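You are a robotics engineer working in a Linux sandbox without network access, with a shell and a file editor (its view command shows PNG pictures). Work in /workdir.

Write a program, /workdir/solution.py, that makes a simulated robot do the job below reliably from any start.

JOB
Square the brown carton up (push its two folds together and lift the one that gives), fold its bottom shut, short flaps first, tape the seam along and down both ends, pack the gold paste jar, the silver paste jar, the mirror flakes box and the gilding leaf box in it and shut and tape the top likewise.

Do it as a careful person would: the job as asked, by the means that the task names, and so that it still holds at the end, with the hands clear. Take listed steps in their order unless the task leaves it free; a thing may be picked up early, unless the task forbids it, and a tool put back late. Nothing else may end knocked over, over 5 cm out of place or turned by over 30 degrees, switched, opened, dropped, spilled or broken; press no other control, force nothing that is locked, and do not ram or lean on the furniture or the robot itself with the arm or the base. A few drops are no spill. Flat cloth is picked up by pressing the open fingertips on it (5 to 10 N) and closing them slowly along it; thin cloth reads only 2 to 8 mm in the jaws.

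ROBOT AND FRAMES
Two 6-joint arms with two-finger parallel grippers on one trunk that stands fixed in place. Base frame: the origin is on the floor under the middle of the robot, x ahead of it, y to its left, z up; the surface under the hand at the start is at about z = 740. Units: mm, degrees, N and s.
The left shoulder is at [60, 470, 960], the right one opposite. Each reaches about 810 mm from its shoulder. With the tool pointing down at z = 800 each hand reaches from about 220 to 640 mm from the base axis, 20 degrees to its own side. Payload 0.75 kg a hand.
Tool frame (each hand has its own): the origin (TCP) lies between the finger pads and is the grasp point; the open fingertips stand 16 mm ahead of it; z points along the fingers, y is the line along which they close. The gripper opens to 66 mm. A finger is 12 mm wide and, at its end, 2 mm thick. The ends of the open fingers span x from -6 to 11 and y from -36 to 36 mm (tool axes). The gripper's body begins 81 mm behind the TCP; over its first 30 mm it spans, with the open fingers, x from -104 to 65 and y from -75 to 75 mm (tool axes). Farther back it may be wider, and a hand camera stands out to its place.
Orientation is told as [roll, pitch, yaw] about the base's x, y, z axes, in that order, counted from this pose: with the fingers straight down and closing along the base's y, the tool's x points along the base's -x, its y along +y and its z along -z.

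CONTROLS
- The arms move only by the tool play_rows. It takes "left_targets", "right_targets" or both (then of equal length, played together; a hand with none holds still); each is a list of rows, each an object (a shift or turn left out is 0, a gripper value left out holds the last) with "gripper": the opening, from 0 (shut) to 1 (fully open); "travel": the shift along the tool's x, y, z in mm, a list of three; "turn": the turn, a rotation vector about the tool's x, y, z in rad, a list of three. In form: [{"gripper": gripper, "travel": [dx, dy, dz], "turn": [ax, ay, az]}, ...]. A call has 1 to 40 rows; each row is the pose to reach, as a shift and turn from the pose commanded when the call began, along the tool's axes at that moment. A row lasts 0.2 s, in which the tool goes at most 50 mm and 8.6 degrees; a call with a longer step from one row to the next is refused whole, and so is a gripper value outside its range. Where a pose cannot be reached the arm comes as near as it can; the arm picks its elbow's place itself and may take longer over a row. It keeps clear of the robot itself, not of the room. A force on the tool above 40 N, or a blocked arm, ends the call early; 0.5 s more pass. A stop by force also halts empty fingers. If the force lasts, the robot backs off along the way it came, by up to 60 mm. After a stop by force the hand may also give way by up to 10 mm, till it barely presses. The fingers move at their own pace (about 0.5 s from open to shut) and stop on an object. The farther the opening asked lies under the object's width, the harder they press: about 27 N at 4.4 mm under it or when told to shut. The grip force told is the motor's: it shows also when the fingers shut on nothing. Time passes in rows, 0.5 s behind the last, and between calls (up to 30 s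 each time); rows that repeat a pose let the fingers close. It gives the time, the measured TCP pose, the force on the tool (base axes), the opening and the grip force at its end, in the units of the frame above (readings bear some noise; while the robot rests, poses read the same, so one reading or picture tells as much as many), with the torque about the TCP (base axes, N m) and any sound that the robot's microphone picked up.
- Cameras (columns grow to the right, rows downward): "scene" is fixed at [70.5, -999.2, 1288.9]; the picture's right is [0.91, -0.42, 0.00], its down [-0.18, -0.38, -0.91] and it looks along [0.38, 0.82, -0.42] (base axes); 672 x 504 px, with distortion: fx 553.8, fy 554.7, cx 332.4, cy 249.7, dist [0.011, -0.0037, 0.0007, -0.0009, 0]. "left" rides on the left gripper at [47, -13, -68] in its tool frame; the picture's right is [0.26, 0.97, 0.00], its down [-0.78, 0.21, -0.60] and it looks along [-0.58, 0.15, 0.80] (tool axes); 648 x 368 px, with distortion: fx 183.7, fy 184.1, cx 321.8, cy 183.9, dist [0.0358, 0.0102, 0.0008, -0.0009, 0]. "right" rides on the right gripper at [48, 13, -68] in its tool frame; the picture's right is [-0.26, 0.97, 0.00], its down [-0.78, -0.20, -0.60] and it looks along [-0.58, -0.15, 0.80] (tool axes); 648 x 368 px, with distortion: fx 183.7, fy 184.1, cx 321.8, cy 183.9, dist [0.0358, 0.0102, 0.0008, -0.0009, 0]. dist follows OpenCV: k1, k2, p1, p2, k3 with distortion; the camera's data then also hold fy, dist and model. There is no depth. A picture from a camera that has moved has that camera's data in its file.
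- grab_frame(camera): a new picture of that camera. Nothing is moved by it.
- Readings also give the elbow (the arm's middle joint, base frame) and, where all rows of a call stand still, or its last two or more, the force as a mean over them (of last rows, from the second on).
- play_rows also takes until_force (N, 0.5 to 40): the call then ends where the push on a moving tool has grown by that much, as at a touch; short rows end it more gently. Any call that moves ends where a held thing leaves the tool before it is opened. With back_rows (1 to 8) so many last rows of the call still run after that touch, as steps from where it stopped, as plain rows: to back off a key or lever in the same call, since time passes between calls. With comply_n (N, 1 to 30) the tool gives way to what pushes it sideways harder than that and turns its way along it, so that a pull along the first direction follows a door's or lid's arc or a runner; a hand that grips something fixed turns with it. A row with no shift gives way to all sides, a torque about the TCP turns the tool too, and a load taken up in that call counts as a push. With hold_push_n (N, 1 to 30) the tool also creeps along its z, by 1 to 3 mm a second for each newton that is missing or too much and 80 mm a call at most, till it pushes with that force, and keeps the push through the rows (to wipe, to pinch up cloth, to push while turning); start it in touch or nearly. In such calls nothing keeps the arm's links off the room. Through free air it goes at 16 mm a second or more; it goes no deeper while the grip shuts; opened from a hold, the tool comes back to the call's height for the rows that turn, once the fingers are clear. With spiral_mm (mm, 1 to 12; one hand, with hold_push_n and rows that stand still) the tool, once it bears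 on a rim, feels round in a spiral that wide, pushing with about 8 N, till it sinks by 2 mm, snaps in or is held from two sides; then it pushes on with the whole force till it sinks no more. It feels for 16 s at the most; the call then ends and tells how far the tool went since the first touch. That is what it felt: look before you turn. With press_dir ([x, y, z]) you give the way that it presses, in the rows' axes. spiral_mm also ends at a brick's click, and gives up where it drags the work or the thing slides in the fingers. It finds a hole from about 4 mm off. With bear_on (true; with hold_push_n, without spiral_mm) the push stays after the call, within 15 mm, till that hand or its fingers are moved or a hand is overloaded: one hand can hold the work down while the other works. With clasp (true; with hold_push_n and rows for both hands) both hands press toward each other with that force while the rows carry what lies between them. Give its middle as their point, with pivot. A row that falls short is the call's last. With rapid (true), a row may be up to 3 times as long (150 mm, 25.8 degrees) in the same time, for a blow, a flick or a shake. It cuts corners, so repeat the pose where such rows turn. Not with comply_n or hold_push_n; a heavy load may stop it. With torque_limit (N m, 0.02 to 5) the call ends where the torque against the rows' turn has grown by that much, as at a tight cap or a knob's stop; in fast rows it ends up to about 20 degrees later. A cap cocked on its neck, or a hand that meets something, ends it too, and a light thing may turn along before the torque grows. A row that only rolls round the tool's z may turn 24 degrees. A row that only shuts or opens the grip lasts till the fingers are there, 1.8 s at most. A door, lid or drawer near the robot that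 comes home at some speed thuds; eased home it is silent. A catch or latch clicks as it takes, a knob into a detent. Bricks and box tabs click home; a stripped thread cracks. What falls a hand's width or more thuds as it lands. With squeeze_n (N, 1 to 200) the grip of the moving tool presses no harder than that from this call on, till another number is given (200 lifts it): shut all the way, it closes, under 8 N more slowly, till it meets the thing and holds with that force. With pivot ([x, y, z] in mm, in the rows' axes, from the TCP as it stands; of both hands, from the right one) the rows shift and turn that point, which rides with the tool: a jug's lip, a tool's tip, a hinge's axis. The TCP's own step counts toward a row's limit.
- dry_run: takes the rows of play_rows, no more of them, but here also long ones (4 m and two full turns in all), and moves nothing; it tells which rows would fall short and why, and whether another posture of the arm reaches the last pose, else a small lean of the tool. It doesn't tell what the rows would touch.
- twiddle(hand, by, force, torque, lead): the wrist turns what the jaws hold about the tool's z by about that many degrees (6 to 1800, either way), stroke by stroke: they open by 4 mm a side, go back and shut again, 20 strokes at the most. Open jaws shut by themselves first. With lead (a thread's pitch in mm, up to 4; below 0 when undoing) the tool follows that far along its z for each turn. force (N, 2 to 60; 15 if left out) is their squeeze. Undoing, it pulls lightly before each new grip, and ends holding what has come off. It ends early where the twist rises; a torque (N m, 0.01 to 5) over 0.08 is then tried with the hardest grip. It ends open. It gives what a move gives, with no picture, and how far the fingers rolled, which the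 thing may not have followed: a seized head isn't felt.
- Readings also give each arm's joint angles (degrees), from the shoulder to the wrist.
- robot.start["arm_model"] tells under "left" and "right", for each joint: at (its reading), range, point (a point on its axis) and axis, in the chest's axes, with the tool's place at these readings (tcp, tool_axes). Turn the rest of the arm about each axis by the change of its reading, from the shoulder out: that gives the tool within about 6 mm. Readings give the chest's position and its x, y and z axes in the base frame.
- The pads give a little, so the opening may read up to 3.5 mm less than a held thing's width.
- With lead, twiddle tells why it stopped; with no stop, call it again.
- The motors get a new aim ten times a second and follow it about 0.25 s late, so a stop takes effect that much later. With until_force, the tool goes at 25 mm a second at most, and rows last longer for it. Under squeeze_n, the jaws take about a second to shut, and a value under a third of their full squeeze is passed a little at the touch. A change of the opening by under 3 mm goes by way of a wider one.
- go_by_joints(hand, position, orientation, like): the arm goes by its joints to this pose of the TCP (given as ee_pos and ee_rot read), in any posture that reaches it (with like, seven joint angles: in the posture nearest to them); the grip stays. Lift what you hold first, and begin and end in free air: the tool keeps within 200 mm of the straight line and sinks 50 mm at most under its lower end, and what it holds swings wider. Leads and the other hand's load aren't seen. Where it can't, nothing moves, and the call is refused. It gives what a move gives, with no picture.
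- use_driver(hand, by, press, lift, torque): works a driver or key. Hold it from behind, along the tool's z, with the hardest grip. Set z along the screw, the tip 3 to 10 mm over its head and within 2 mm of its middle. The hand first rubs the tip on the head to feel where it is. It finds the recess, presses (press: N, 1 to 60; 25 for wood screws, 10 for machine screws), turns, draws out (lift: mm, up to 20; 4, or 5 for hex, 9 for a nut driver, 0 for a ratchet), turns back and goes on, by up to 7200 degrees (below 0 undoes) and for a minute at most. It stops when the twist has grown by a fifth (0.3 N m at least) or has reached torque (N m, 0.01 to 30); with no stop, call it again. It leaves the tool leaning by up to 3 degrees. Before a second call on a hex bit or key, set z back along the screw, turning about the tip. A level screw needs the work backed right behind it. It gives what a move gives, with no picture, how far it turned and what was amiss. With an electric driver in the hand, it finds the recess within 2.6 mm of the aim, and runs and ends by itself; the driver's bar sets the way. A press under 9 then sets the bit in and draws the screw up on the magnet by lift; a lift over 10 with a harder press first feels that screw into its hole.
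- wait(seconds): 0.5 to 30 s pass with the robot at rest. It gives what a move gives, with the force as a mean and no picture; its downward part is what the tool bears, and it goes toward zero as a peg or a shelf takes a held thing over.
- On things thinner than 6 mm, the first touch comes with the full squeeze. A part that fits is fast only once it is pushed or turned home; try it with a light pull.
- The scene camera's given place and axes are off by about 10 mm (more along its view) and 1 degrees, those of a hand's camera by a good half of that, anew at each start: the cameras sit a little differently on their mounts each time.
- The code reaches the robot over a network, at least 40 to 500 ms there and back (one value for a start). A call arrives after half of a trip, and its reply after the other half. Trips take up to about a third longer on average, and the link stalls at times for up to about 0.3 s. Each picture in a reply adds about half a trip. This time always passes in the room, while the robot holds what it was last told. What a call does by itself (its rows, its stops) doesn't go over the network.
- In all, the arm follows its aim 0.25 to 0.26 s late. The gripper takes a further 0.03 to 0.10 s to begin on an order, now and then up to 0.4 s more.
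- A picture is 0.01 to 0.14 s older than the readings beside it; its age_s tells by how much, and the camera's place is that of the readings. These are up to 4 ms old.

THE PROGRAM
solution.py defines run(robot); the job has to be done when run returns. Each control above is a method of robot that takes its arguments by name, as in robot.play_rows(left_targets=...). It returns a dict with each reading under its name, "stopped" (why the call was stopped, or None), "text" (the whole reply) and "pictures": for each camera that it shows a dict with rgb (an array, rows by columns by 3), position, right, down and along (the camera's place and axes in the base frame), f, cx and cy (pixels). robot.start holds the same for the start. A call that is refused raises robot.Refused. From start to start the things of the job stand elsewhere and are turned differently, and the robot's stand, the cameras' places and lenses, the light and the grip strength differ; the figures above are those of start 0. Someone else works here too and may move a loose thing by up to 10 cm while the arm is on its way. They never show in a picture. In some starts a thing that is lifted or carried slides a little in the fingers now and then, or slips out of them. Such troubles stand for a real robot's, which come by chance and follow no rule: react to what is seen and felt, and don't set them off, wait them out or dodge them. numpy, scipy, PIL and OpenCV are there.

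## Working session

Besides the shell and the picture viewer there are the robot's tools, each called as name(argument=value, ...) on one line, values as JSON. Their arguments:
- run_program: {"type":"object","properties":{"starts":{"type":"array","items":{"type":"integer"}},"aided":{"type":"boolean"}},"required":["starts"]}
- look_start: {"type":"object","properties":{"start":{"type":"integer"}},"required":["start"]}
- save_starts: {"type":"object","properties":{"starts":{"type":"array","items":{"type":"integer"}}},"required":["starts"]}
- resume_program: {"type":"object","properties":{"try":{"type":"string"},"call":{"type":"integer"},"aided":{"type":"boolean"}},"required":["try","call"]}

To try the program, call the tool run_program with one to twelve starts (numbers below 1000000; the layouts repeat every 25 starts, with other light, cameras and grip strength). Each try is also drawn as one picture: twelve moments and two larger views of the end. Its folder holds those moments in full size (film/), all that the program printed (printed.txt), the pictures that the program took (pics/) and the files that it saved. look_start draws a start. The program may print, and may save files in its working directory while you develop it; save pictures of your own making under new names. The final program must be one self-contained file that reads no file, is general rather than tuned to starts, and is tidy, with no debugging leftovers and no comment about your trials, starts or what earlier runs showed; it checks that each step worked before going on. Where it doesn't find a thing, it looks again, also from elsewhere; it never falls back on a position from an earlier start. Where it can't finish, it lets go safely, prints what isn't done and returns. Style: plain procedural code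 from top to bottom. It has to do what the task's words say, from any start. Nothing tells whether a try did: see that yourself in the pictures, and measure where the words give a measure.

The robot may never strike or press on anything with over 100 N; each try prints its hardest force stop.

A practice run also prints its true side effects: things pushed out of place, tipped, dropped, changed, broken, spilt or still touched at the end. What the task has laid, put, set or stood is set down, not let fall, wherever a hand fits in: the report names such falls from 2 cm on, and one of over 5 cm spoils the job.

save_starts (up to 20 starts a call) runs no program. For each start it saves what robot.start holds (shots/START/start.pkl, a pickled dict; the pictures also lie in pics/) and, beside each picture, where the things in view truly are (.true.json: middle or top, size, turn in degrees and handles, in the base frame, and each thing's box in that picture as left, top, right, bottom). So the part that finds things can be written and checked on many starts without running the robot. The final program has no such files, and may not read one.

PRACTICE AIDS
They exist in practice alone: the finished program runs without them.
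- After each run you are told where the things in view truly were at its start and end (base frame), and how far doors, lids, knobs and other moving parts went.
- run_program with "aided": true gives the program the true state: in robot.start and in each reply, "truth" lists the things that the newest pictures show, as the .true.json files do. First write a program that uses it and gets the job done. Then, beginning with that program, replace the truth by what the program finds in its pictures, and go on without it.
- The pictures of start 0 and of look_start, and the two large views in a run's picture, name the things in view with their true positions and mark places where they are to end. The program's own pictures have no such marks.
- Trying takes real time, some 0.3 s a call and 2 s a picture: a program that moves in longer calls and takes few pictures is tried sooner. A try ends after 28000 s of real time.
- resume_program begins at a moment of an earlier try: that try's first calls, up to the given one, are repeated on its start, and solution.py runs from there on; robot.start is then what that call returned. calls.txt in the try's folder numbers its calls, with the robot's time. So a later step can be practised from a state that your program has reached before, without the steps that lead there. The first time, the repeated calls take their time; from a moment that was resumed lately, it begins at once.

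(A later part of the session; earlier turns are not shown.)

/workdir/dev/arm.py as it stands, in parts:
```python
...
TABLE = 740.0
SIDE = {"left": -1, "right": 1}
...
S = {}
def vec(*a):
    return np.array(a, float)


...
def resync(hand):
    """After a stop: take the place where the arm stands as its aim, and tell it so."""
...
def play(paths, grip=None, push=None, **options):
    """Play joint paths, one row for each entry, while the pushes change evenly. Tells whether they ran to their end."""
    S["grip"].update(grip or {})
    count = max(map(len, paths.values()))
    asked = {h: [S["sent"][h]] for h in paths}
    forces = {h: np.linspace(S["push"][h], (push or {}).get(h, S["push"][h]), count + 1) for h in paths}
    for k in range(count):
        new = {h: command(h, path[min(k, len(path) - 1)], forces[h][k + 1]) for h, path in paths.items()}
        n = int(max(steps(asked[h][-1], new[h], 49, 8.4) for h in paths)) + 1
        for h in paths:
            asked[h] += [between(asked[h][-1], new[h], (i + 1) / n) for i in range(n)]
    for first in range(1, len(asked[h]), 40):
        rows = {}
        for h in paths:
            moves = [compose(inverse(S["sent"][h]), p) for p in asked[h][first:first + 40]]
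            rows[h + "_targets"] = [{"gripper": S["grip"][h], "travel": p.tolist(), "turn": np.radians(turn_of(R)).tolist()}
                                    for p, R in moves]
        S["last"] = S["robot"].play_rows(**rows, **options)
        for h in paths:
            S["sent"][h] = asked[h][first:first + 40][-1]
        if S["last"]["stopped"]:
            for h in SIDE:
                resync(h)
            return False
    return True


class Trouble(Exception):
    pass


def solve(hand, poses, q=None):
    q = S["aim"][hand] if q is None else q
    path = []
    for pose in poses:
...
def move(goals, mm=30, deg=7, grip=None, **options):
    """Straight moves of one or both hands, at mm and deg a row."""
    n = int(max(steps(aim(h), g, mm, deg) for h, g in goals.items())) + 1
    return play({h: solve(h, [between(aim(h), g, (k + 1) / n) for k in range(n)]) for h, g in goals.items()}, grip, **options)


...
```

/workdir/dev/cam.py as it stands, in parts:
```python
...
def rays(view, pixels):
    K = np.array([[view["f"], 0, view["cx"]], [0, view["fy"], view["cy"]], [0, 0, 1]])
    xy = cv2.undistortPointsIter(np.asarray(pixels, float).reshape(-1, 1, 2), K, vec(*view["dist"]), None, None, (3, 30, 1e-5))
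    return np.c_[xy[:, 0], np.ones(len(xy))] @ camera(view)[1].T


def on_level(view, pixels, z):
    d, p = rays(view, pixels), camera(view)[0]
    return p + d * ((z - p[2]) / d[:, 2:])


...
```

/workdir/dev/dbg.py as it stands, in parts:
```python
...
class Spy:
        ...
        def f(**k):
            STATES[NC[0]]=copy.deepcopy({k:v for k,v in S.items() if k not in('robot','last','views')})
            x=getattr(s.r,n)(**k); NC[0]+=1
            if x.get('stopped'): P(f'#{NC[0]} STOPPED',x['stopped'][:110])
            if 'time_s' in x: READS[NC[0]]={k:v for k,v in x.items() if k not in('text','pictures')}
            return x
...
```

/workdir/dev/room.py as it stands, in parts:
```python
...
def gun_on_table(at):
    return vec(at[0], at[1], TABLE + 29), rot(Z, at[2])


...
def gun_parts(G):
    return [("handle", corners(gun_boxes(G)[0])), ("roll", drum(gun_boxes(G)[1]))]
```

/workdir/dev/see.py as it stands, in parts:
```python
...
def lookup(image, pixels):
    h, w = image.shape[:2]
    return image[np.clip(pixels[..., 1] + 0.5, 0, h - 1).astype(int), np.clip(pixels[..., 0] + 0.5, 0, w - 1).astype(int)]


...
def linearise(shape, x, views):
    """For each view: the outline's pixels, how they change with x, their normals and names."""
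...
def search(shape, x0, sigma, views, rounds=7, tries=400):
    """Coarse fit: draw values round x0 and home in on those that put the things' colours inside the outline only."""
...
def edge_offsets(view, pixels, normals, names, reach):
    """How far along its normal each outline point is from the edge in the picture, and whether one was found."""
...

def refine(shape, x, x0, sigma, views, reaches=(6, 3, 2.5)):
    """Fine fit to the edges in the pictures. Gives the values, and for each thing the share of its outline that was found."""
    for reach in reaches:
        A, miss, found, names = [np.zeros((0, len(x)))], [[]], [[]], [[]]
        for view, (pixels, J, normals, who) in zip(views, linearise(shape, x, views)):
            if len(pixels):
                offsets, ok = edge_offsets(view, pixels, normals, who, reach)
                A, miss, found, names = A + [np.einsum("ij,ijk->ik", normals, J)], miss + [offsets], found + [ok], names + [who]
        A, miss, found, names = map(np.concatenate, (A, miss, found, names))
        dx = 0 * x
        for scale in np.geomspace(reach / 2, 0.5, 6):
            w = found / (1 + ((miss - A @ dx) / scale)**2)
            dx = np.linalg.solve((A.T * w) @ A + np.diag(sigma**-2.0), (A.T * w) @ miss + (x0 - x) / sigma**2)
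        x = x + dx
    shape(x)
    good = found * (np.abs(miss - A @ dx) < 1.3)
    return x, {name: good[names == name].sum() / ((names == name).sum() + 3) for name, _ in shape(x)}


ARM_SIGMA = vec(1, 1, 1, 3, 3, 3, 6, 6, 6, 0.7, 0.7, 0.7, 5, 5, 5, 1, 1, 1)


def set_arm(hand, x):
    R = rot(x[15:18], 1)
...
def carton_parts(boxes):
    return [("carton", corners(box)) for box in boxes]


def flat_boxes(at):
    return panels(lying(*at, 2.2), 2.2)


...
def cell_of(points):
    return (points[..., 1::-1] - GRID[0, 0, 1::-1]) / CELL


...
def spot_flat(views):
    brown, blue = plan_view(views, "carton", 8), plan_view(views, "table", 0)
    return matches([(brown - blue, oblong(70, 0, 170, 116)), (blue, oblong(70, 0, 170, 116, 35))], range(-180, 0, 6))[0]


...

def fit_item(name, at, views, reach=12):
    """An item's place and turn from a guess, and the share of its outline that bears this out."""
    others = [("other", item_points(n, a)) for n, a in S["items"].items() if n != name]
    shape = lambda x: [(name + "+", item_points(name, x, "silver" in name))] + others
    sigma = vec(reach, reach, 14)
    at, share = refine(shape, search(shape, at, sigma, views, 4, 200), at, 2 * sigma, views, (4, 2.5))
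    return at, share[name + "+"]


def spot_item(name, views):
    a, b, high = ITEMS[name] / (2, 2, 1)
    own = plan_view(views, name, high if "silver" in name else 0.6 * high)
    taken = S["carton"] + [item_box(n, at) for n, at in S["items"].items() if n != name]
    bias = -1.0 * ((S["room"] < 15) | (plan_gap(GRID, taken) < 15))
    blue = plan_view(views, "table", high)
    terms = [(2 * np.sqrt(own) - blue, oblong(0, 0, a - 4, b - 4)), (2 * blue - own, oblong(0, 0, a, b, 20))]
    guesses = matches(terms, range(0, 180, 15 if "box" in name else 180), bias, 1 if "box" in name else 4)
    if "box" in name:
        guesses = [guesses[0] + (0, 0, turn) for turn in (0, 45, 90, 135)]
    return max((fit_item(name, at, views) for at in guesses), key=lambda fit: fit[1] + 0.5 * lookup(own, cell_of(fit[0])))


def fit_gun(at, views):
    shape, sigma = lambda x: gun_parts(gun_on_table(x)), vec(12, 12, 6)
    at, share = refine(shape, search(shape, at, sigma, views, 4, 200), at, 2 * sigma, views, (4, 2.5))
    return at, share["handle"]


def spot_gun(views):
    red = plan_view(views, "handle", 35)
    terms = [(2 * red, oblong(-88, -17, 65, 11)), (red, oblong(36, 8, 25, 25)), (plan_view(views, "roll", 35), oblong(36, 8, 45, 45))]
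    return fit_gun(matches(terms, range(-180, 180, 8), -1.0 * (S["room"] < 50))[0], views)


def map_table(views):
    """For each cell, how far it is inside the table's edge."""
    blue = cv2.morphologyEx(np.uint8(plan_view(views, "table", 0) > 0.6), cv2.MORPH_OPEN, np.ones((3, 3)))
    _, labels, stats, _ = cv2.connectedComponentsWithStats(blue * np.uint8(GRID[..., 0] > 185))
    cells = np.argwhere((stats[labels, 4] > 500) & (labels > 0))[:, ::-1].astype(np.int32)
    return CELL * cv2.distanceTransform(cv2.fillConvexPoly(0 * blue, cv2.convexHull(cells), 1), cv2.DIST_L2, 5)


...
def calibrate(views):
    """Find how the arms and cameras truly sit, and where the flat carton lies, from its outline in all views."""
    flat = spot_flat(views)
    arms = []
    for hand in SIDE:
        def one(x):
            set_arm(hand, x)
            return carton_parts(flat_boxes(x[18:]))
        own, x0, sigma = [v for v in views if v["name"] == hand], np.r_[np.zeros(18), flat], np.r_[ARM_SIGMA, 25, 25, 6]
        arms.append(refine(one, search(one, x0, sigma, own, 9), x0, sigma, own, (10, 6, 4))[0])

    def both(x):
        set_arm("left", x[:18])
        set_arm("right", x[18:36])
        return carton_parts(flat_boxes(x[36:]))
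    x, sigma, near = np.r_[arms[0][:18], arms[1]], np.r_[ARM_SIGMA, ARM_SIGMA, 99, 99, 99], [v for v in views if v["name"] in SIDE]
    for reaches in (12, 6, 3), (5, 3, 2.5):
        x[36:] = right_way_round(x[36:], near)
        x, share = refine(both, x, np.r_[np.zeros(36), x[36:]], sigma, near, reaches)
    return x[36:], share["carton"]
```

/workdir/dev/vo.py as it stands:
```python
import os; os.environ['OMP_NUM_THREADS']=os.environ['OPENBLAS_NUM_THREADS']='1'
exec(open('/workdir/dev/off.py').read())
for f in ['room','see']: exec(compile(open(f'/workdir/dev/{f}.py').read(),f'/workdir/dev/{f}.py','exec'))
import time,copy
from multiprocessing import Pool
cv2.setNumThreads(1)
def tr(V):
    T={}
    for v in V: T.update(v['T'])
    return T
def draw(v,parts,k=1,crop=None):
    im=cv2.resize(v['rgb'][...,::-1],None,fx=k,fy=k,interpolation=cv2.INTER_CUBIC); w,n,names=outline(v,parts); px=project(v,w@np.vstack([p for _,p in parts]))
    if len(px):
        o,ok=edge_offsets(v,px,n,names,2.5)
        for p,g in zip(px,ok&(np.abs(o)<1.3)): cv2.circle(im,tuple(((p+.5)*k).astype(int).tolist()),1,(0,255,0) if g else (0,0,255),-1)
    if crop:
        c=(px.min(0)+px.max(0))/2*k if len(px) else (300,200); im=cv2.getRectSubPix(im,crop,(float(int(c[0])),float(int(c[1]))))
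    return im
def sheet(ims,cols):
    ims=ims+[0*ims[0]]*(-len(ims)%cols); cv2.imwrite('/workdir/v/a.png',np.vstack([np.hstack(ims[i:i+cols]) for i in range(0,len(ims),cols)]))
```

```bash
cd /workdir/runs; cut -c1-230 022_start7/out.txt | head -24; cut -c1-200 023_start7/out.txt | head -5;  cut -c1-250 015_start7/out.txt | tail -12; cut -c1-200 025_start7/out.txt
```

```text
#53 86s grip: R [348. -65. 890.] e[1.6 2.9 3.3] F[-4. -6.  7.] w4.0 ton[438, -22, 742] y-66 t0 wall 87.0 B:l0,r-0,f0,b-3 T:l0,r-0,b0  
{'left': array([ 42.7,  22.3, 114.9,  52.1,  17. ,  19.3]), 'right': array([  71.2,   30. ,  122. , -125. ,   59.9,   67. ])}
#54 88s turn: R [ 362.  -63. 1004.] e[-0.1  1.1 -3.3] F[-1.  0. -5.] w2.5 ton[387, -51, 830] y-70 t26 wall 86.5 B:l0,r-0,f0,b0 T:l0,r-0,b0  
    off [  0.2  -9.4 -18.8] [-9.  -0.6 -0.2]
#55 90s turn: R [ 404.  -62. 1036.] e[-0.6  0.3 -2.5] F[-5. -8. -4.] w2.5 ton[356, -70, 867] y-78 t51 wall 86.4 B:l0,r-0,f0,b0 T:l0,r-0,b0  
    off [  1.4  -6.3 -12.2] [-6.2 -0.6 -0.4]
#56 91s turn: R [ 455.  -75. 1027.] e[-0.2 -0.1 -1.6] F[-11. -12.  -7.] w2.5 ton[341, -81, 893] y-85 t76 wall 86.1 B:l0,r-0,f0,b-1 T:l0,r-0,b0  
    off [ 1.5 -2.  -4.3] [-2.5 -0.3 -0.4]
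Traceback (most recent call last):
  File "solution.py", line 441, in run
    try: experiment()
         ~~~~~~~~~~^^
  File "solution.py", line 543, in experiment
    play({h:solve(h,[compose(path[i],(g[0],rot(X,12*i/24)@g[1])) for i in range(k,k+6)])}); rep('turn',h); c=cpose(); P('    off',(c[0]-path[k+5][0])@c[1],turn_of(path[k+5][1].T@c[1]))
            ~~~~~^^^^^^^^^^^^^^^^^^^^^^^^^^^^^^^^^^^^^^^^^^^^^^^^^^^^^^^^^^^^^^^^^^^^^^^
  File "solution.py", line 225, in solve
    raise Trouble(f"the {hand} hand can't reach {np.round(pose[0])} {q}")
<run_path>.Trouble: the right hand can't reach [479. -87. 991.] None

real 19 calls 56
#58 94s down: R [ 463. -119.  959.] e[ 0.7  0.7 -0.2] F[13. 11.  2.] w2.5 ton[320, -114, 857] y-90 t89 wall 86.1 B:l0,r-0,f0,b-1 T:l0,r-0,b0  
#60 97s free: ton[320, -114, 856] y-90 t90 wall 86.0 B:l0,r-0,f0,b-1 T:l0,r-0,b0  
   carton [ 391.9 -119.   856.3] u [  -0. -100.   -0.] v [   0.    0. -100.]
#65 106s f45: L [400. -37. 950.] e[4.9 5.  1.3] F[-7. 13. -0.] w0.0 R [ 399. -199.  949.] e[ 3.6 -3.2  0.1] F[-6. -8.  2.] w0.0 ton[324, -112, 856] y-92 t90 wall 87.3 B:l40,r42,f0,b-1 T:l0,r-0,b1  
#66 109s f0: L [396.  -4. 960.] e[-0.   0.1  0.8] F[ 7. -7. -1.] w0.0 R [ 395. -233.  960.] e[-0.6  0.9  0.4] F[ 8.  3. -2.] w0.0 ton[320, -114, 856] y-90 t90 wall 87.1 B:l17,r19,f0,b-1 T:l0,r-0,b1  
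#60 96s a110: R [467. -82. 882.] e[-1.4  2.2 -3. ] F[ 9.  9. -0.] w10.8 ton[444, -28, 742] y-66 t0 wall 114.7 B:l0,r-0,f0,b0 T:r-0,f0,b0  
#61 97s a88: R [ 490. -131.  894.] e[0.3 0.9 0.8] F[12.  7. -0.] w10.4 ton[444, -28, 742] y-66 t0 wall 91.4 B:r-0,f0,b0 T:l0,r-0,f0,b0  
#62 100s REST: R [ 508. -170.  927.] e[ 0.6  0.1 -0.8] F[-1. -0. -5.] w10.1 ton[444, -28, 742] y-66 t0 wall 89.5 B:r-0,f0,b0 T:l0,r-0,f0,b0  
#67 107s a90: R [ 496. -136.  897.] e[ 1.8 -2.5  3.4] F[ 7. -7. 17.] w10.8 ton[444, -28, 742] y-66 t0 wall 86.0 B:l0,r-0,b0 T:l0,r-0,f0,b0  
#70 112s a120: R [464. -68. 875.] e[-1.4  1.   0.2] F[-8. -4.  4.] w10.8 ton[447, -37, 742] y-66 t0 wall 123.4 B:r-0,f0,b0 T:l0,r-0,f0,b0  
#71 STOPPED stopped in row 13 (right hand): the force on the tool passed its limit at 40 N (the readings are from after th
#72 116s a170: R [461.  -8. 857.] e[-0.  0. -0.] F[-1. -0. -1.] w10.4 ton[454, 7, 742] y-64 t0 wall 135.0 B:r-0,f0,b0 T:l-0,r-0,f0,b0  
#73 118s held: R [461.  -8. 857.] e[0.1 0.  0.2] F[-2. -1. -1.] w10.4 ton[454, 7, 742] y-64 t0 wall 134.9 B:r-0,f0,b0 T:l-0,r-0,f0,b0  
#74 122s a110: R [472. -88. 884.] e[-2.1  1.3 -1. ] F[4. 5. 1.] w10.8 ton[446, -31, 742] y-63 t0 wall 112.7 B:l-0,r-0,f1,b0 T:r-0,f0,b0  
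#75 124s a88: R [ 496. -138.  894.] e[ 0.3 -0.   1. ] F[ 9.  5. -0.] w10.4 ton[446, -31, 742] y-63 t0 wall 89.4 B:l-0,r-0,f1,b0 T:r-0,f0,b0  
#76 126s REST: R [ 513. -176.  927.] e[ 0.4  0.2 -0.7] F[-2. -0. -4.] w10.1 ton[446, -31, 742] y-63 t0 wall 88.8 B:r-0,f1,b0 T:l-0,r-0,f0,b0  
real 56
#99 267s turned: ton[348, -170, 856] y-45 t90 wall 87.2 B:l81,r81,f-0,b-1 T:l0,r-0,f1  
   carton [ 400.5 -120.9  856.3] u [ 71. -70.   0.] v [  -0.   -0. -100.]
#104 279s f90: L [481. -56. 949.] e[63.9 39.4 27.4] F[ 9. 19. 11.] w0.0 R [ 388. -143.  955.] e[ 8.3  0.3 33.3] F[-14. -20.  24.] w0.0 ton[378, -143, 853] y-53 t90 wall 89.9 B:l83,r83,f26,b25 T:l0,r-0
#105 285s held: ton[358, -157, 856] y-53 t90 wall 90.1 B:l89,r89,f80,b74 T:r-0,f1,b4  
#106 288s f30: L [438. -73. 960.] e[-0.5  0.2  1.1] F[ 11. -11.  -1.] w0.0 R [ 358. -164.  960.] e[0.5 0.6 0.9] F[ 5.  6. -2.] w0.0 ton[353, -161, 856] y-50 t90 wall 90.1 B:l86,r86,f44,b40 T:l0,f-2,b4
#107 290s f90: L [425. -93. 931.] e[7.7 2.8 8.8] F[-5. 11.  3.] w0.0 R [ 381. -143.  926.] e[1.8 0.3 4.2] F[-5. -8.  6.] w0.0 ton[354, -161, 856] y-50 t90 wall 88.8 B:l89,r89,f85,b79 T:l0,f-5,b6  
#109 297s pressed: L [425. -93. 927.] e[7.6 2.6 5.6] F[-2.  8.  5.] w0.0 R [ 382. -142.  925.] e[2.2 1.2 3.3] F[-4. -5.  6.] w0.0 ton[355, -161, 856] y-50 t90 wall 88.7 B:l90,r89,f86,b82 T:l0,f-6,b6  
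#111 301s f30: L [438. -74. 960.] e[-0.2 -0.   0.4] F[ 11. -13.  -1.] w0.0 R [ 358. -165.  960.] e[-0.3  0.1  0.8] F[ 5.  5. -1.] w0.0 ton[352, -162, 856] y-50 t90 wall 89.2 B:l87,r87,f50,b48 T:l0,f-4
   carton [ 407.7 -116.3  856.3] u [ 65. -76.  -0.] v [  -0.   -0. -100.]
#116 316s at gun: R [ 368. -489.  756.] e[-0.9  0.1  0.7] F[-6.  1.  8.] w52.2 ton[352, -162, 856] y-50 t90 wall 89.2 B:l87,r87,f50,b48 T:l0,b6  
     gun turn [-0.1  0.   0.3] roller off [ 1.1  0.6 -0.7] roller [ 578.4 -452.7  769. ] []
#118 317s shut: R [ 369. -491.  756.] e[ 0.5 -1.6  0.3] F[-6.  0.  6.] w21.6 ton[352, -162, 856] y-50 t90 wall 89.2 B:l87,r87,f50,b48 T:l0,b6  
     gun turn [-0.1  0.2  0.9] roller off [ 0.7  4.3 -1. ] roller [ 578.4 -451.9  769. ] []
#119 319s lift: R [ 367. -490.  784.] e[-1.1 -0.3 -1.1] F[  4.  -3. -12.] w21.6 ton[352, -162, 856] y-50 t90 gun[428, -448, 789] y19 t8 wall 89.2 B:l87,r87,f50,b48 T:l0,b6  
     gun turn [-1.4  7.7  0.6] roller off [  1.4   4.3 -26.5] roller [ 577.3 -449.6  771. ] []
#120 320s up: R [ 368. -489.  903.] e[-0.3  0.4 -2.1] F[-1.  1. -8.] w21.6 ton[352, -162, 856] y-50 t90 gun[429, -448, 908] y19 t8 wall 89.2 B:l87,r87,f50,b48 T:l0,b6  
     gun turn [-0.1  7.9  0.4] roller off [  1.1   3.2 -28.2] roller [ 578.1 -449.7  888. ] []
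real 67 calls 122
```

```bash
cd /workdir/runs; for r in 028 029 032 035; do cut -c1-150 ${r}_start7/out.txt | sed 's/T:.*\(rip\|snap\)/\1/; s/T:.*//; s/  */ /g'; done | head -52; cut -c1-200 042_start7/out.txt | sed 's/B:.*T:/T:/; s/  */ /g'
```

```text
#132 x113: turn [-1. -0. -0.] roller [115. -4. -58.] e [ 1. -0. -4.] F [ 2. -3. -9.] 21.6 ton[352, -163, 856] y-50 t90 wall 89.3 B:l90,r90,f90,b90 
#134 x110: turn [2. 0. 1.] roller [117. -0. -54.] e [ 1. 0. -2.] F [ 2. -0. -10.] 21.6 ton[352, -163, 856] y-50 t90 wall 89.3 B:l90,r90,f90,b90 
#136 x106: turn [1. 0. 2.] roller [117. -0. -50.] e [-0. -0. -3.] F [ 2. 1. -10.] 21.6 ton[352, -163, 856] y-50 t90 wall 89.3 B:l90,r90,f90,b90 
#138 x102: turn [0. 0. 3.] roller [116. -1. -47.] e [-1. -0. -3.] F [ 3. 0. -10.] 22.0 ton[352, -162, 856] y-50 t90 wall 89.3 B:l90,r90,f90,b90 
#140 x98: turn [0. 1. 4.] roller [116. -1. -42.] e [-1. -0. -3.] F [ 3. -0. -9.] 22.0 ton[352, -162, 856] y-50 t90 wall 89.3 B:l90,r90,f90,b90 
#142 x94: turn [-0. 1. 5.] roller [114. -1. -37.] e [-3. 0. -2.] F [ 3. -1. -10.] 22.3 ton[352, -162, 856] y-50 t90 wall 89.3 B:l90,r90,f90,b90 
#144 x92: turn [0. 1. 6.] roller [115. 1. -33.] e [-4. 1. -3.] F [ 3. 1. -9.] 22.3 ton[352, -162, 856] y-50 t90 wall 89.3 B:l90,r90,f90,b90 
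#145 roll: turn [-0. 0. 6.] roller [115. -1. -26.] e [-4. 0. -3.] F [ 5. 1. -11.] 22.3 ton[352, -162, 856] y-50 t90 wall 89.3 B:l90,r90,f90,b90
#146 corner: turn [1. 1. 6.] roller [114. 3. -1.] e [-5. 0. 1.] F [ 4. 1. -7.] 22.3 ton[352, -162, 856] y-50 t90 wall 89.3 B:l90,r90,f90,b90 
#147 round: turn [1. 1. 2.] roller [114. 2. 3.] e [-3. -0. -4.] F [-1. -8. -9.] 22.0 ton[352, -162, 856] y-50 t90 wall 89.3 B:l90,r90,f90,b90 
#148 top: turn [1. 1. 3.] roller [108. 0. 5.] e [-1. -1. -5.] F [ 1. -7. -8.] 22.0 ton[352, -162, 856] y-50 t90 wall 89.3 B:l90,r90,f90,b90 
#150 20: turn [-0. 0. 6.] roller [43. -3. 10.] e [ 1. -1. -1.] F [ 2. -6. -2.] 22.3 ton[353, -161, 856] y-50 t90 wall 89.3 B:l90,r90,f90,b90 
#151 left off: turn [-2. 0. 5.] roller [43. -6. 10.] e [ 1. -0. -1.] F [ 3. -7. -3.] 22.0 ton[353, -161, 856] y-50 t90 wall 89.3 B:l90,r90,f90,b90 T
#159 -95: turn [-6. -5. 4.] roller [-83. -33. 12.] e [-2. -1. -8.] F [ 9. -9. -7.] 21.6 ton[355, -160, 856] y-50 t90 wall 89.3 B:l90,f90,b90 
real 63 calls 159
#157 -20: turn [-1. 0. 5.] roller [-17. -2. 10.] e [ 3. -0. 1.] F [ 4. -9. -2.] 22.0 [ 409. -115. 905.] l90,f90,b90 rip 
#158 -85: turn [-1. 0. 6.] roller [-80. -2. 10.] e [ 2. -0. 0.] F [ 5. -8. -1.] 22.0 [ 409. -115. 905.] l90,f90,b90 rip 
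#160 lean: turn [-2. -0. 6.] roller [-85. -3. 10.] e [ 2. -0. -0.] F [ 7. -8. -3.] 22.0 [ 409. -115. 905.] l90,f90,b90 rip 
#161 lean: turn [-2. 0. 6.] roller [-93. -5. 11.] e [ 1. -0. -2.] F [ 11. -11. -4.] 22.0 [ 410. -114. 905.] l90,f90,b90 
#162 hang: turn [ 0. 1. -2.] roller [-92. -1. 16.] e [-1. -1. -1.] F [ 14. -12. -8.] 22.0 [ 410. -114. 905.] l90,f90,b90 
#165 corner: turn [ 1. 0. -3.] roller [-108. -1. 3.] e [-3. -1. -0.] F [-5. 3. 2.] 21.6 [ 410. -114. 905.] l90,f90,b90 
#166 wall: turn [ 1. -1. -3.] roller [-108. -2. 4.] e [-4. -2. 8.] F [ 6. -10. -0.] 22.0 [ 410. -114. 905.] l90,f90,b90 
#167 wall: turn [ 2. -2. -1.] roller [-107. -2. 4.] e [-4. -4. 31.] F [-21. 11. 11.] 21.6 [ 410. -114. 905.] l90,f90,b90 
#168 wall: turn [ 0. -3. 6.] roller [-110. -1. 2.] e [-9. -2. 24.] F [-15. 6. 14.] 22.7 [ 425. -128. 905.] l90,f90,b90 
#170 cut-135: turn [-4. -4. 7.] roller [-107. -6. 5.] e [-6. -2. 32.] F [-19. 11. 11.] 23.0 [ 427. -131. 905.] l90,f90,b90 
#171 cut-130: turn [-3. -6. 7.] roller [-107. -8. 5.] e [-6. -3. 36.] F [-17. 9. 12.] 23.0 [ 427. -131. 904.] l90,f90,b90 
#172 cut-125: turn [-5. -6. 7.] roller [-107. -8. 5.] e [-5. -3. 41.] F [-16. 9. 15.] 22.7 [ 427. -131. 904.] l90,f90,b90 
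#173 cut-120: turn [-6. -7. 6.] roller [-107. -9. 6.] e [-1. -2. 46.] F [-12. 6. 16.] 22.3 [ 427. -131. 904.] l90,f90,b90 
#174 cut-112: turn [-3. -9. -5.] roller [-141. -26. -56.] e [8. 2. 1.] F [-8. 11. -2.] 20.9 [ 428. -130. 905.] l90,f90,b90 
#176 away: turn [-3. -9. -5.] roller [-178. -26. -47.] e [-0. -0. -2.] F [ 8. -9. -8.] 20.9 [ 428. -130. 905.] l90,f90,b90 
real 51 calls 177
#163 out: turn [ 0. 1. -2.] roller [-122. 2. 6.] e [-0. -0. -1.] F [ 7. -5. -5.] 21.6 [ 410. -114. 905.] l90,f90,b90 
#165 corner: turn [ 1. 1. -3.] roller [-122. 1. -17.] e [-1. -1. 2.] F [-6. 5. -6.] 21.6 [ 410. -114. 905.] l90,f90,b90 
#166 wall: turn [ 2. 1. -6.] roller [-118. 4. -28.] e [-0. 0. 3.] F [-20. 12. -2.] 22.3 [ 410. -114. 905.] l90,f90,b90 rip 
#167 wall: turn [ 1. 0. -6.] roller [-118. 3. -45.] e [ 0. -0. 8.] F [-17. 10. -1.] 22.3 [ 410. -114. 905.] l90,f90,b90 rip 
#168 wall: turn [ 2. 0. -6.] roller [-117. 3. -73.] e [-0. 0. 3.] F [-7. 2. 1.] 22.3 [ 411. -114. 905.] l90,f90,b90 
#169 cut-135: turn [ 3. 0. -7.] roller [-119. 1. -76.] e [ 1. 1. -1.] F [-16. 13. -4.] 22.3 [ 411. -114. 905.] l90,f90,b90 
#170 cut-130: turn [ 3. -1. -7.] roller [-121. 1. -70.] e [-1. -1. 5.] F [-16. 10. -2.] 22.3 [ 411. -114. 905.] l90,f90,b90 
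#171 cut-125: turn [ 3. -0. -6.] roller [-126. 2. -68.] e [-4. -1. 6.] F [-15. 9. -1.] 22.3 [ 411. -114. 905.] l90,f90,b90 
#172 cut-120: turn [ 3. -1. -7.] roller [-133. 2. -66.] e [-5. -2. 9.] F [-15. 9. 1.] 22.3 [ 411. -114. 905.] l90,f90,b90 
#173 cut-112: turn [ 4. -0. -7.] roller [-139. 6. -60.] e [-7. -2. 14.] F [-14. 8. 5.] 22.3 [ 411. -114. 905.] l90,f90,b90 
#174 away: turn [ 5. -1. -7.] roller [-146. 1. -69.] e [-5. -1. 3.] F [ 6. -9. -5.] 22.3 [ 411. -114. 905.] l90,f90,b90 
real 31 calls 177
#168 cut-135: turn [ 3. -0. -7.] roller [-119. 1. -49.] e [ 2. 1. -1.] F [-17. 13. -3.] 22.3 [ 411. -114. 905.] l90,f90,b90 
#169 cut-128: turn [ 3. 0. -7.] roller [-121. 2. -47.] e [ 1. 1. -0.] F [-15. 12. -4.] 22.3 [ 411. -114. 905.] l90,f90,b90 snap 
real 5 calls 170
#314 645s short130: L [319. 4. 831.] e[ 4. -2. 6.2] F[-1. 8. 4.] w0.0 ton[370, -93, 787] y169 t90 wall 89.3 T:l123,r116,f-6,b-7 
#315 649s held: L [319. 3. 830.] e[ 4.3 -2.5 5.8] F[-1. 6. 3.] w0.0 R [462. 1. 830.] e[2.4 2.8 7.6] F[-7. -8. 4.] w0.0 ton[370, -92, 787] y169 t90 wall 89.3 T:l125,r116,f-6,b-7 
#316 651s short55: L [310. 6. 867.] e[ 0.5 -0.8 1.1] F[ 4. -9. -3.] w0.0 ton[370, -93, 787] y169 t90 wall 89.3 T:l72,r66,f-6,b-7 
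 carton [383. -22. 787.2] u [-98. 19. 0.] v [ 0. -0. 100.]
#321 662s holder: L [393. 5. 846.] e[ 3.4 -0.7 4.5] F[ 4. -4. 5.] w64.8 ton[369, -92, 787] y169 t90 wall 89.3 T:l90,r81,f-6,b-7 
#322 663s holder: L [393. 6. 835.] e[ 3.9 -0.2 5.7] F[ 3. -4. 4.] w64.8 ton[368, -91, 787] y169 t90 wall 89.3 T:l101,r90,f-6,b-7 
#323 664s holder: L [393. 6. 844.] e[3.4 0.1 5.5] F[ 1. 0. -2.] w65.5 ton[368, -91, 787] y169 t90 wall 89.3 T:l92,r82,f-6,b-7 
 carton [381. -20. 787.2] u [-98. 19. 0.] v [ -0. -0. 100.]
#324 666s one15: R [400. -99. 903.] e[-0.1 -0.2 1.9] F[-6. -7. 2.] w0.0 ton[368, -91, 787] y169 t90 wall 89.3 T:l91,r81,f13,b-7 
#325 668s one55: R [409. -72. 883.] e[3.1 0.7 7.4] F[-3. -6. 6.] w0.0 ton[376, -84, 787] y172 t90 wall 88.5 T:l90,r84,f40,b-7 
 carton [384. -12.2 787.2] u [-99. 13. 0.] v [ -0. -0. 100.]
#327 670s left away: ton[376, -84, 787] y172 t90 wall 88.5 T:l87,r84,f41,b-7 
#331 681s two15: L [379. 53. 900.] e[ 4. 3.6 -1.6] F[-5. 8. 0.] w0.0 ton[371, -79, 787] y172 t90 wall 88.5 T:l88,r86,f49,b24 
#332 684s two70: L [375. 20. 869.] e[6.8 3.6 3. ] F[-4. 10. 4.] w0.0 ton[371, -79, 787] y173 t90 wall 88.6 T:l88,r89,f49,b71 
#333 685s two90: L [375. 14. 856.] e[7.2 1.5 4.4] F[-4. 9. 6.] w0.0 ton[371, -79, 787] y173 t90 wall 88.6 T:l89,r90,f73,b86 
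#335 693s pressed: L [374. 13. 854.] e[6.3 0.1 2.9] F[2. 2. 5.] w0.0 R [398. -58. 858.] e[4.9 1.7 6.9] F[-0. -4. 7.] w0.0 ton[371, -79, 787] y172 t90 wall 88.6 T:l89,r90,f80,b87 
#337 696s two30: L [373. 35. 895.] e[ 0.2 -1.3 1.2] F[ 6. -6. -3.] w0.0 ton[371, -79, 787] y173 t90 wall 88.6 T:l87,r88,f38,b46 
 carton [378.3 -7.6 787.2] u [-99. 13. 0.] v [ -0. -0. 100.]
real 71 calls 338
```

```bash
cd /workdir/dev; python3 - <<'E'
s=open('see.py').read()
a=s.index('def refine'); b=s.index('ARM_SIGMA =')
s=s[:a]+'''def refine(shape, x, x0, sigma, views, reaches=(6, 3, 2.5)):
    """Fine fit to the edges in the pictures. Gives the values, and the share of the first thing's outline that was found;
    an edge is only missed where the table is behind it."""
    for reach in reaches:
        rows = []
        for view, (pixels, J, normals, names) in zip(views, linearise(shape, x, views)):
            if len(pixels):
                due = lookup(S["room"], cell_of(on_level(view, pixels, TABLE))) * (rays(view, pixels)[:, 2] < 0) > 10
                rows.append((np.einsum("ij,ijk->ik", normals, J), *edge_offsets(view, pixels, normals, names, reach), due, names))
        if not rows:
            return x, 0.0
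        A, miss, found, due, names = map(np.concatenate, zip(*rows))
        dx = 0 * x
        for scale in np.geomspace(reach / 2, 0.5, 6):
            w = found / (1 + ((miss - A @ dx) / scale)**2)
            dx = np.linalg.solve((A.T * w) @ A + np.diag(sigma**-2.0), (A.T * w) @ miss + (x0 - x) / sigma**2)
        x = x + dx
    own = names == shape(x)[0][0]
    good = own & found & (np.abs(miss - A @ dx) < 1.5)
    return x, good.sum() / ((good | own & due).sum() + 3)


'''+s[b:]
s=s.replace('''    at, share = refine(shape, search(shape, at, sigma, views, 4, 200), at, 2 * sigma, views, (4, 2.5))
    return at, share[name + "+"]
''','''    return fit(shape, at, sigma, views)
''').replace('''    sigma = vec(reach, reach, 14)
    return fit(shape, at, sigma, views)''','''    return fit(shape, at, vec(12, 12, 14), views)''').replace('views, reach=12)','views)')
a=s.index('def fit_gun'); b=s.index('def spot_gun')
s=s[:a]+'''def fit_gun(at, views):
    return fit(lambda x: gun_parts(gun_on_table(x)), at, vec(10, 10, 4), views)


'''+s[b:]
s=s.replace('ARM_SIGMA =','''def fit(shape, x0, sigma, views, rounds=4):
    return refine(shape, search(shape, x0, sigma, views, rounds, 50 * rounds), x0, 2 * sigma, views, (5, 3, 2.5))


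ARM_SIGMA =''')
s=s.replace('key=lambda fit: fit[1] + 0.5 * lookup(own, cell_of(fit[0]))','key=lambda f: f[1] + np.sqrt(lookup(cv2.blur(own, (7, 7)), cell_of(f[0])) + 1e-6)')
s=s.replace('''    return x[36:], share["carton"]
''','''
    def scene(seat):
        S["mount"]["scene"] = seat
        return carton_parts(flat_boxes(x[36:]))
    fit(scene, np.zeros(6), vec(8, 8, 8, 0.8, 0.8, 0.8), [v for v in views if v["name"] == "scene"], 7)
    return x[36:], share
''').replace('''    flat = spot_flat(views)
    arms''','''    flat, S["room"] = spot_flat(views), map_table(views)
    arms''')
open('see.py','w').write(s)
s=open('arm.py').read()
s=s.replace('''    """Play joint paths, one row for each entry, while the pushes change evenly. Tells whether they ran to their end."""''','''    """Play joint paths, one row for each entry, while the pushes change evenly."""''')
s=s.replace('''        if S["last"]["stopped"]:
            for h in SIDE:
                resync(h)
            return False
    return True


class Trouble(Exception):
    pass
''','''        why = S["last"]["stopped"]
        if why:
            for h in SIDE:
                resync(h)
            raise Trouble(why)
''').replace('''S = {}

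''','''S = {}


class Trouble(Exception):
    pass

''').replace('    return play(','    play(').replace(" {q}\")","\")")
open('arm.py','w').write(s)
E
python3 t6.py
```

```text
28 5s [ 2. -3. -0.] gol[1 0 0]0.68 mir[2 1 0]0.77 gil[0 4 0]0.76 sil[4 1 0]0.87 gun[-1. -4.  1.]0.66 15s
30 5s [-3. -1. -0.] gol[0 4 0]0.66 mir[-1  3  0]0.81 gil[-1  0  0]0.84 sil[-2  5  0]0.51 gun[-2. -2.  2.]0.53 15s
36 5s [-6.  1.  0.] gol[-7  5  0]0.43 mir[-11   8   2]0.57 gil[-10   5   2]0.54 sil[-8  5  0]0.68 gun[-6.  0.  1.]0.58 14s
33 5s [ 6. -4. -1.] gol[ 8 -3  0]0.62 mir[ 9 -4 -1]0.81 gil[ 9 -6  0]0.96 sil[ 8 -1  0]0.73 gun[ 2. -6.  0.]0.75 14s
39 5s [-4. -6. -0.] gol[-3  4  0]0.50 mir[-4  3  0]0.58 gil[-4  1  1]0.60 sil[-3 -6  0]0.67 gun[-4. -9.  1.]0.70 14s
40 5s [ 2. -0. -0.] gol[4 1 0]0.72 mir[ 6 -1 -1]0.84 gil[ 4 -3  0]0.85 sil[4 0 0]0.90 gun[ 1. -1.  1.]0.61 14s
43 5s [ 3. -9. -0.] gol[0 0 0]0.50 mir[ 5 -7 -1]0.87 gil[ 6 -2  0]0.66 sil[ 4 -8  0]0.62 gun[ -1. -10.   1.]0.80 14s
42 5s [-0.  1. -0.] gol[8 2 0]0.17 mir[0 3 0]0.86 gil[0 1 0]0.93 sil[2 3 0]0.66 gun[ 0. -1.  1.]0.65 15s
44 5s [-0.  0.  0.] gol[-1  4  0]0.61 mir[-1  5  1]0.70 gil[-1  5  1]0.95 sil[-1  5  0]0.63 gun[0. 2. 0.]0.53 15s
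46 5s [ 1. -2.  0.] gol[0 2 0]0.49 mir[0 1 0]0.88 gil[0 1 0]0.88 sil[0 3 0]0.72 gun[ 1. -2.  0.]0.61 15s
47 5s [ 7. -5. -0.] gol[ 9 -3  0]0.81 mir[ 8 -3  1]0.92 gil[ 8 -4  0]0.82 sil[ 8 -3  0]0.75 gun[ 7. -4. -0.]0.65 15s
48 5s [11.  7.  1.] gol[6 5 0]0.73 mir[5 7 1]0.95 gil[ 9 12  1]0.96 sil[2 7 0]0.74 gun[17.  7.  1.]0.85 15s
```

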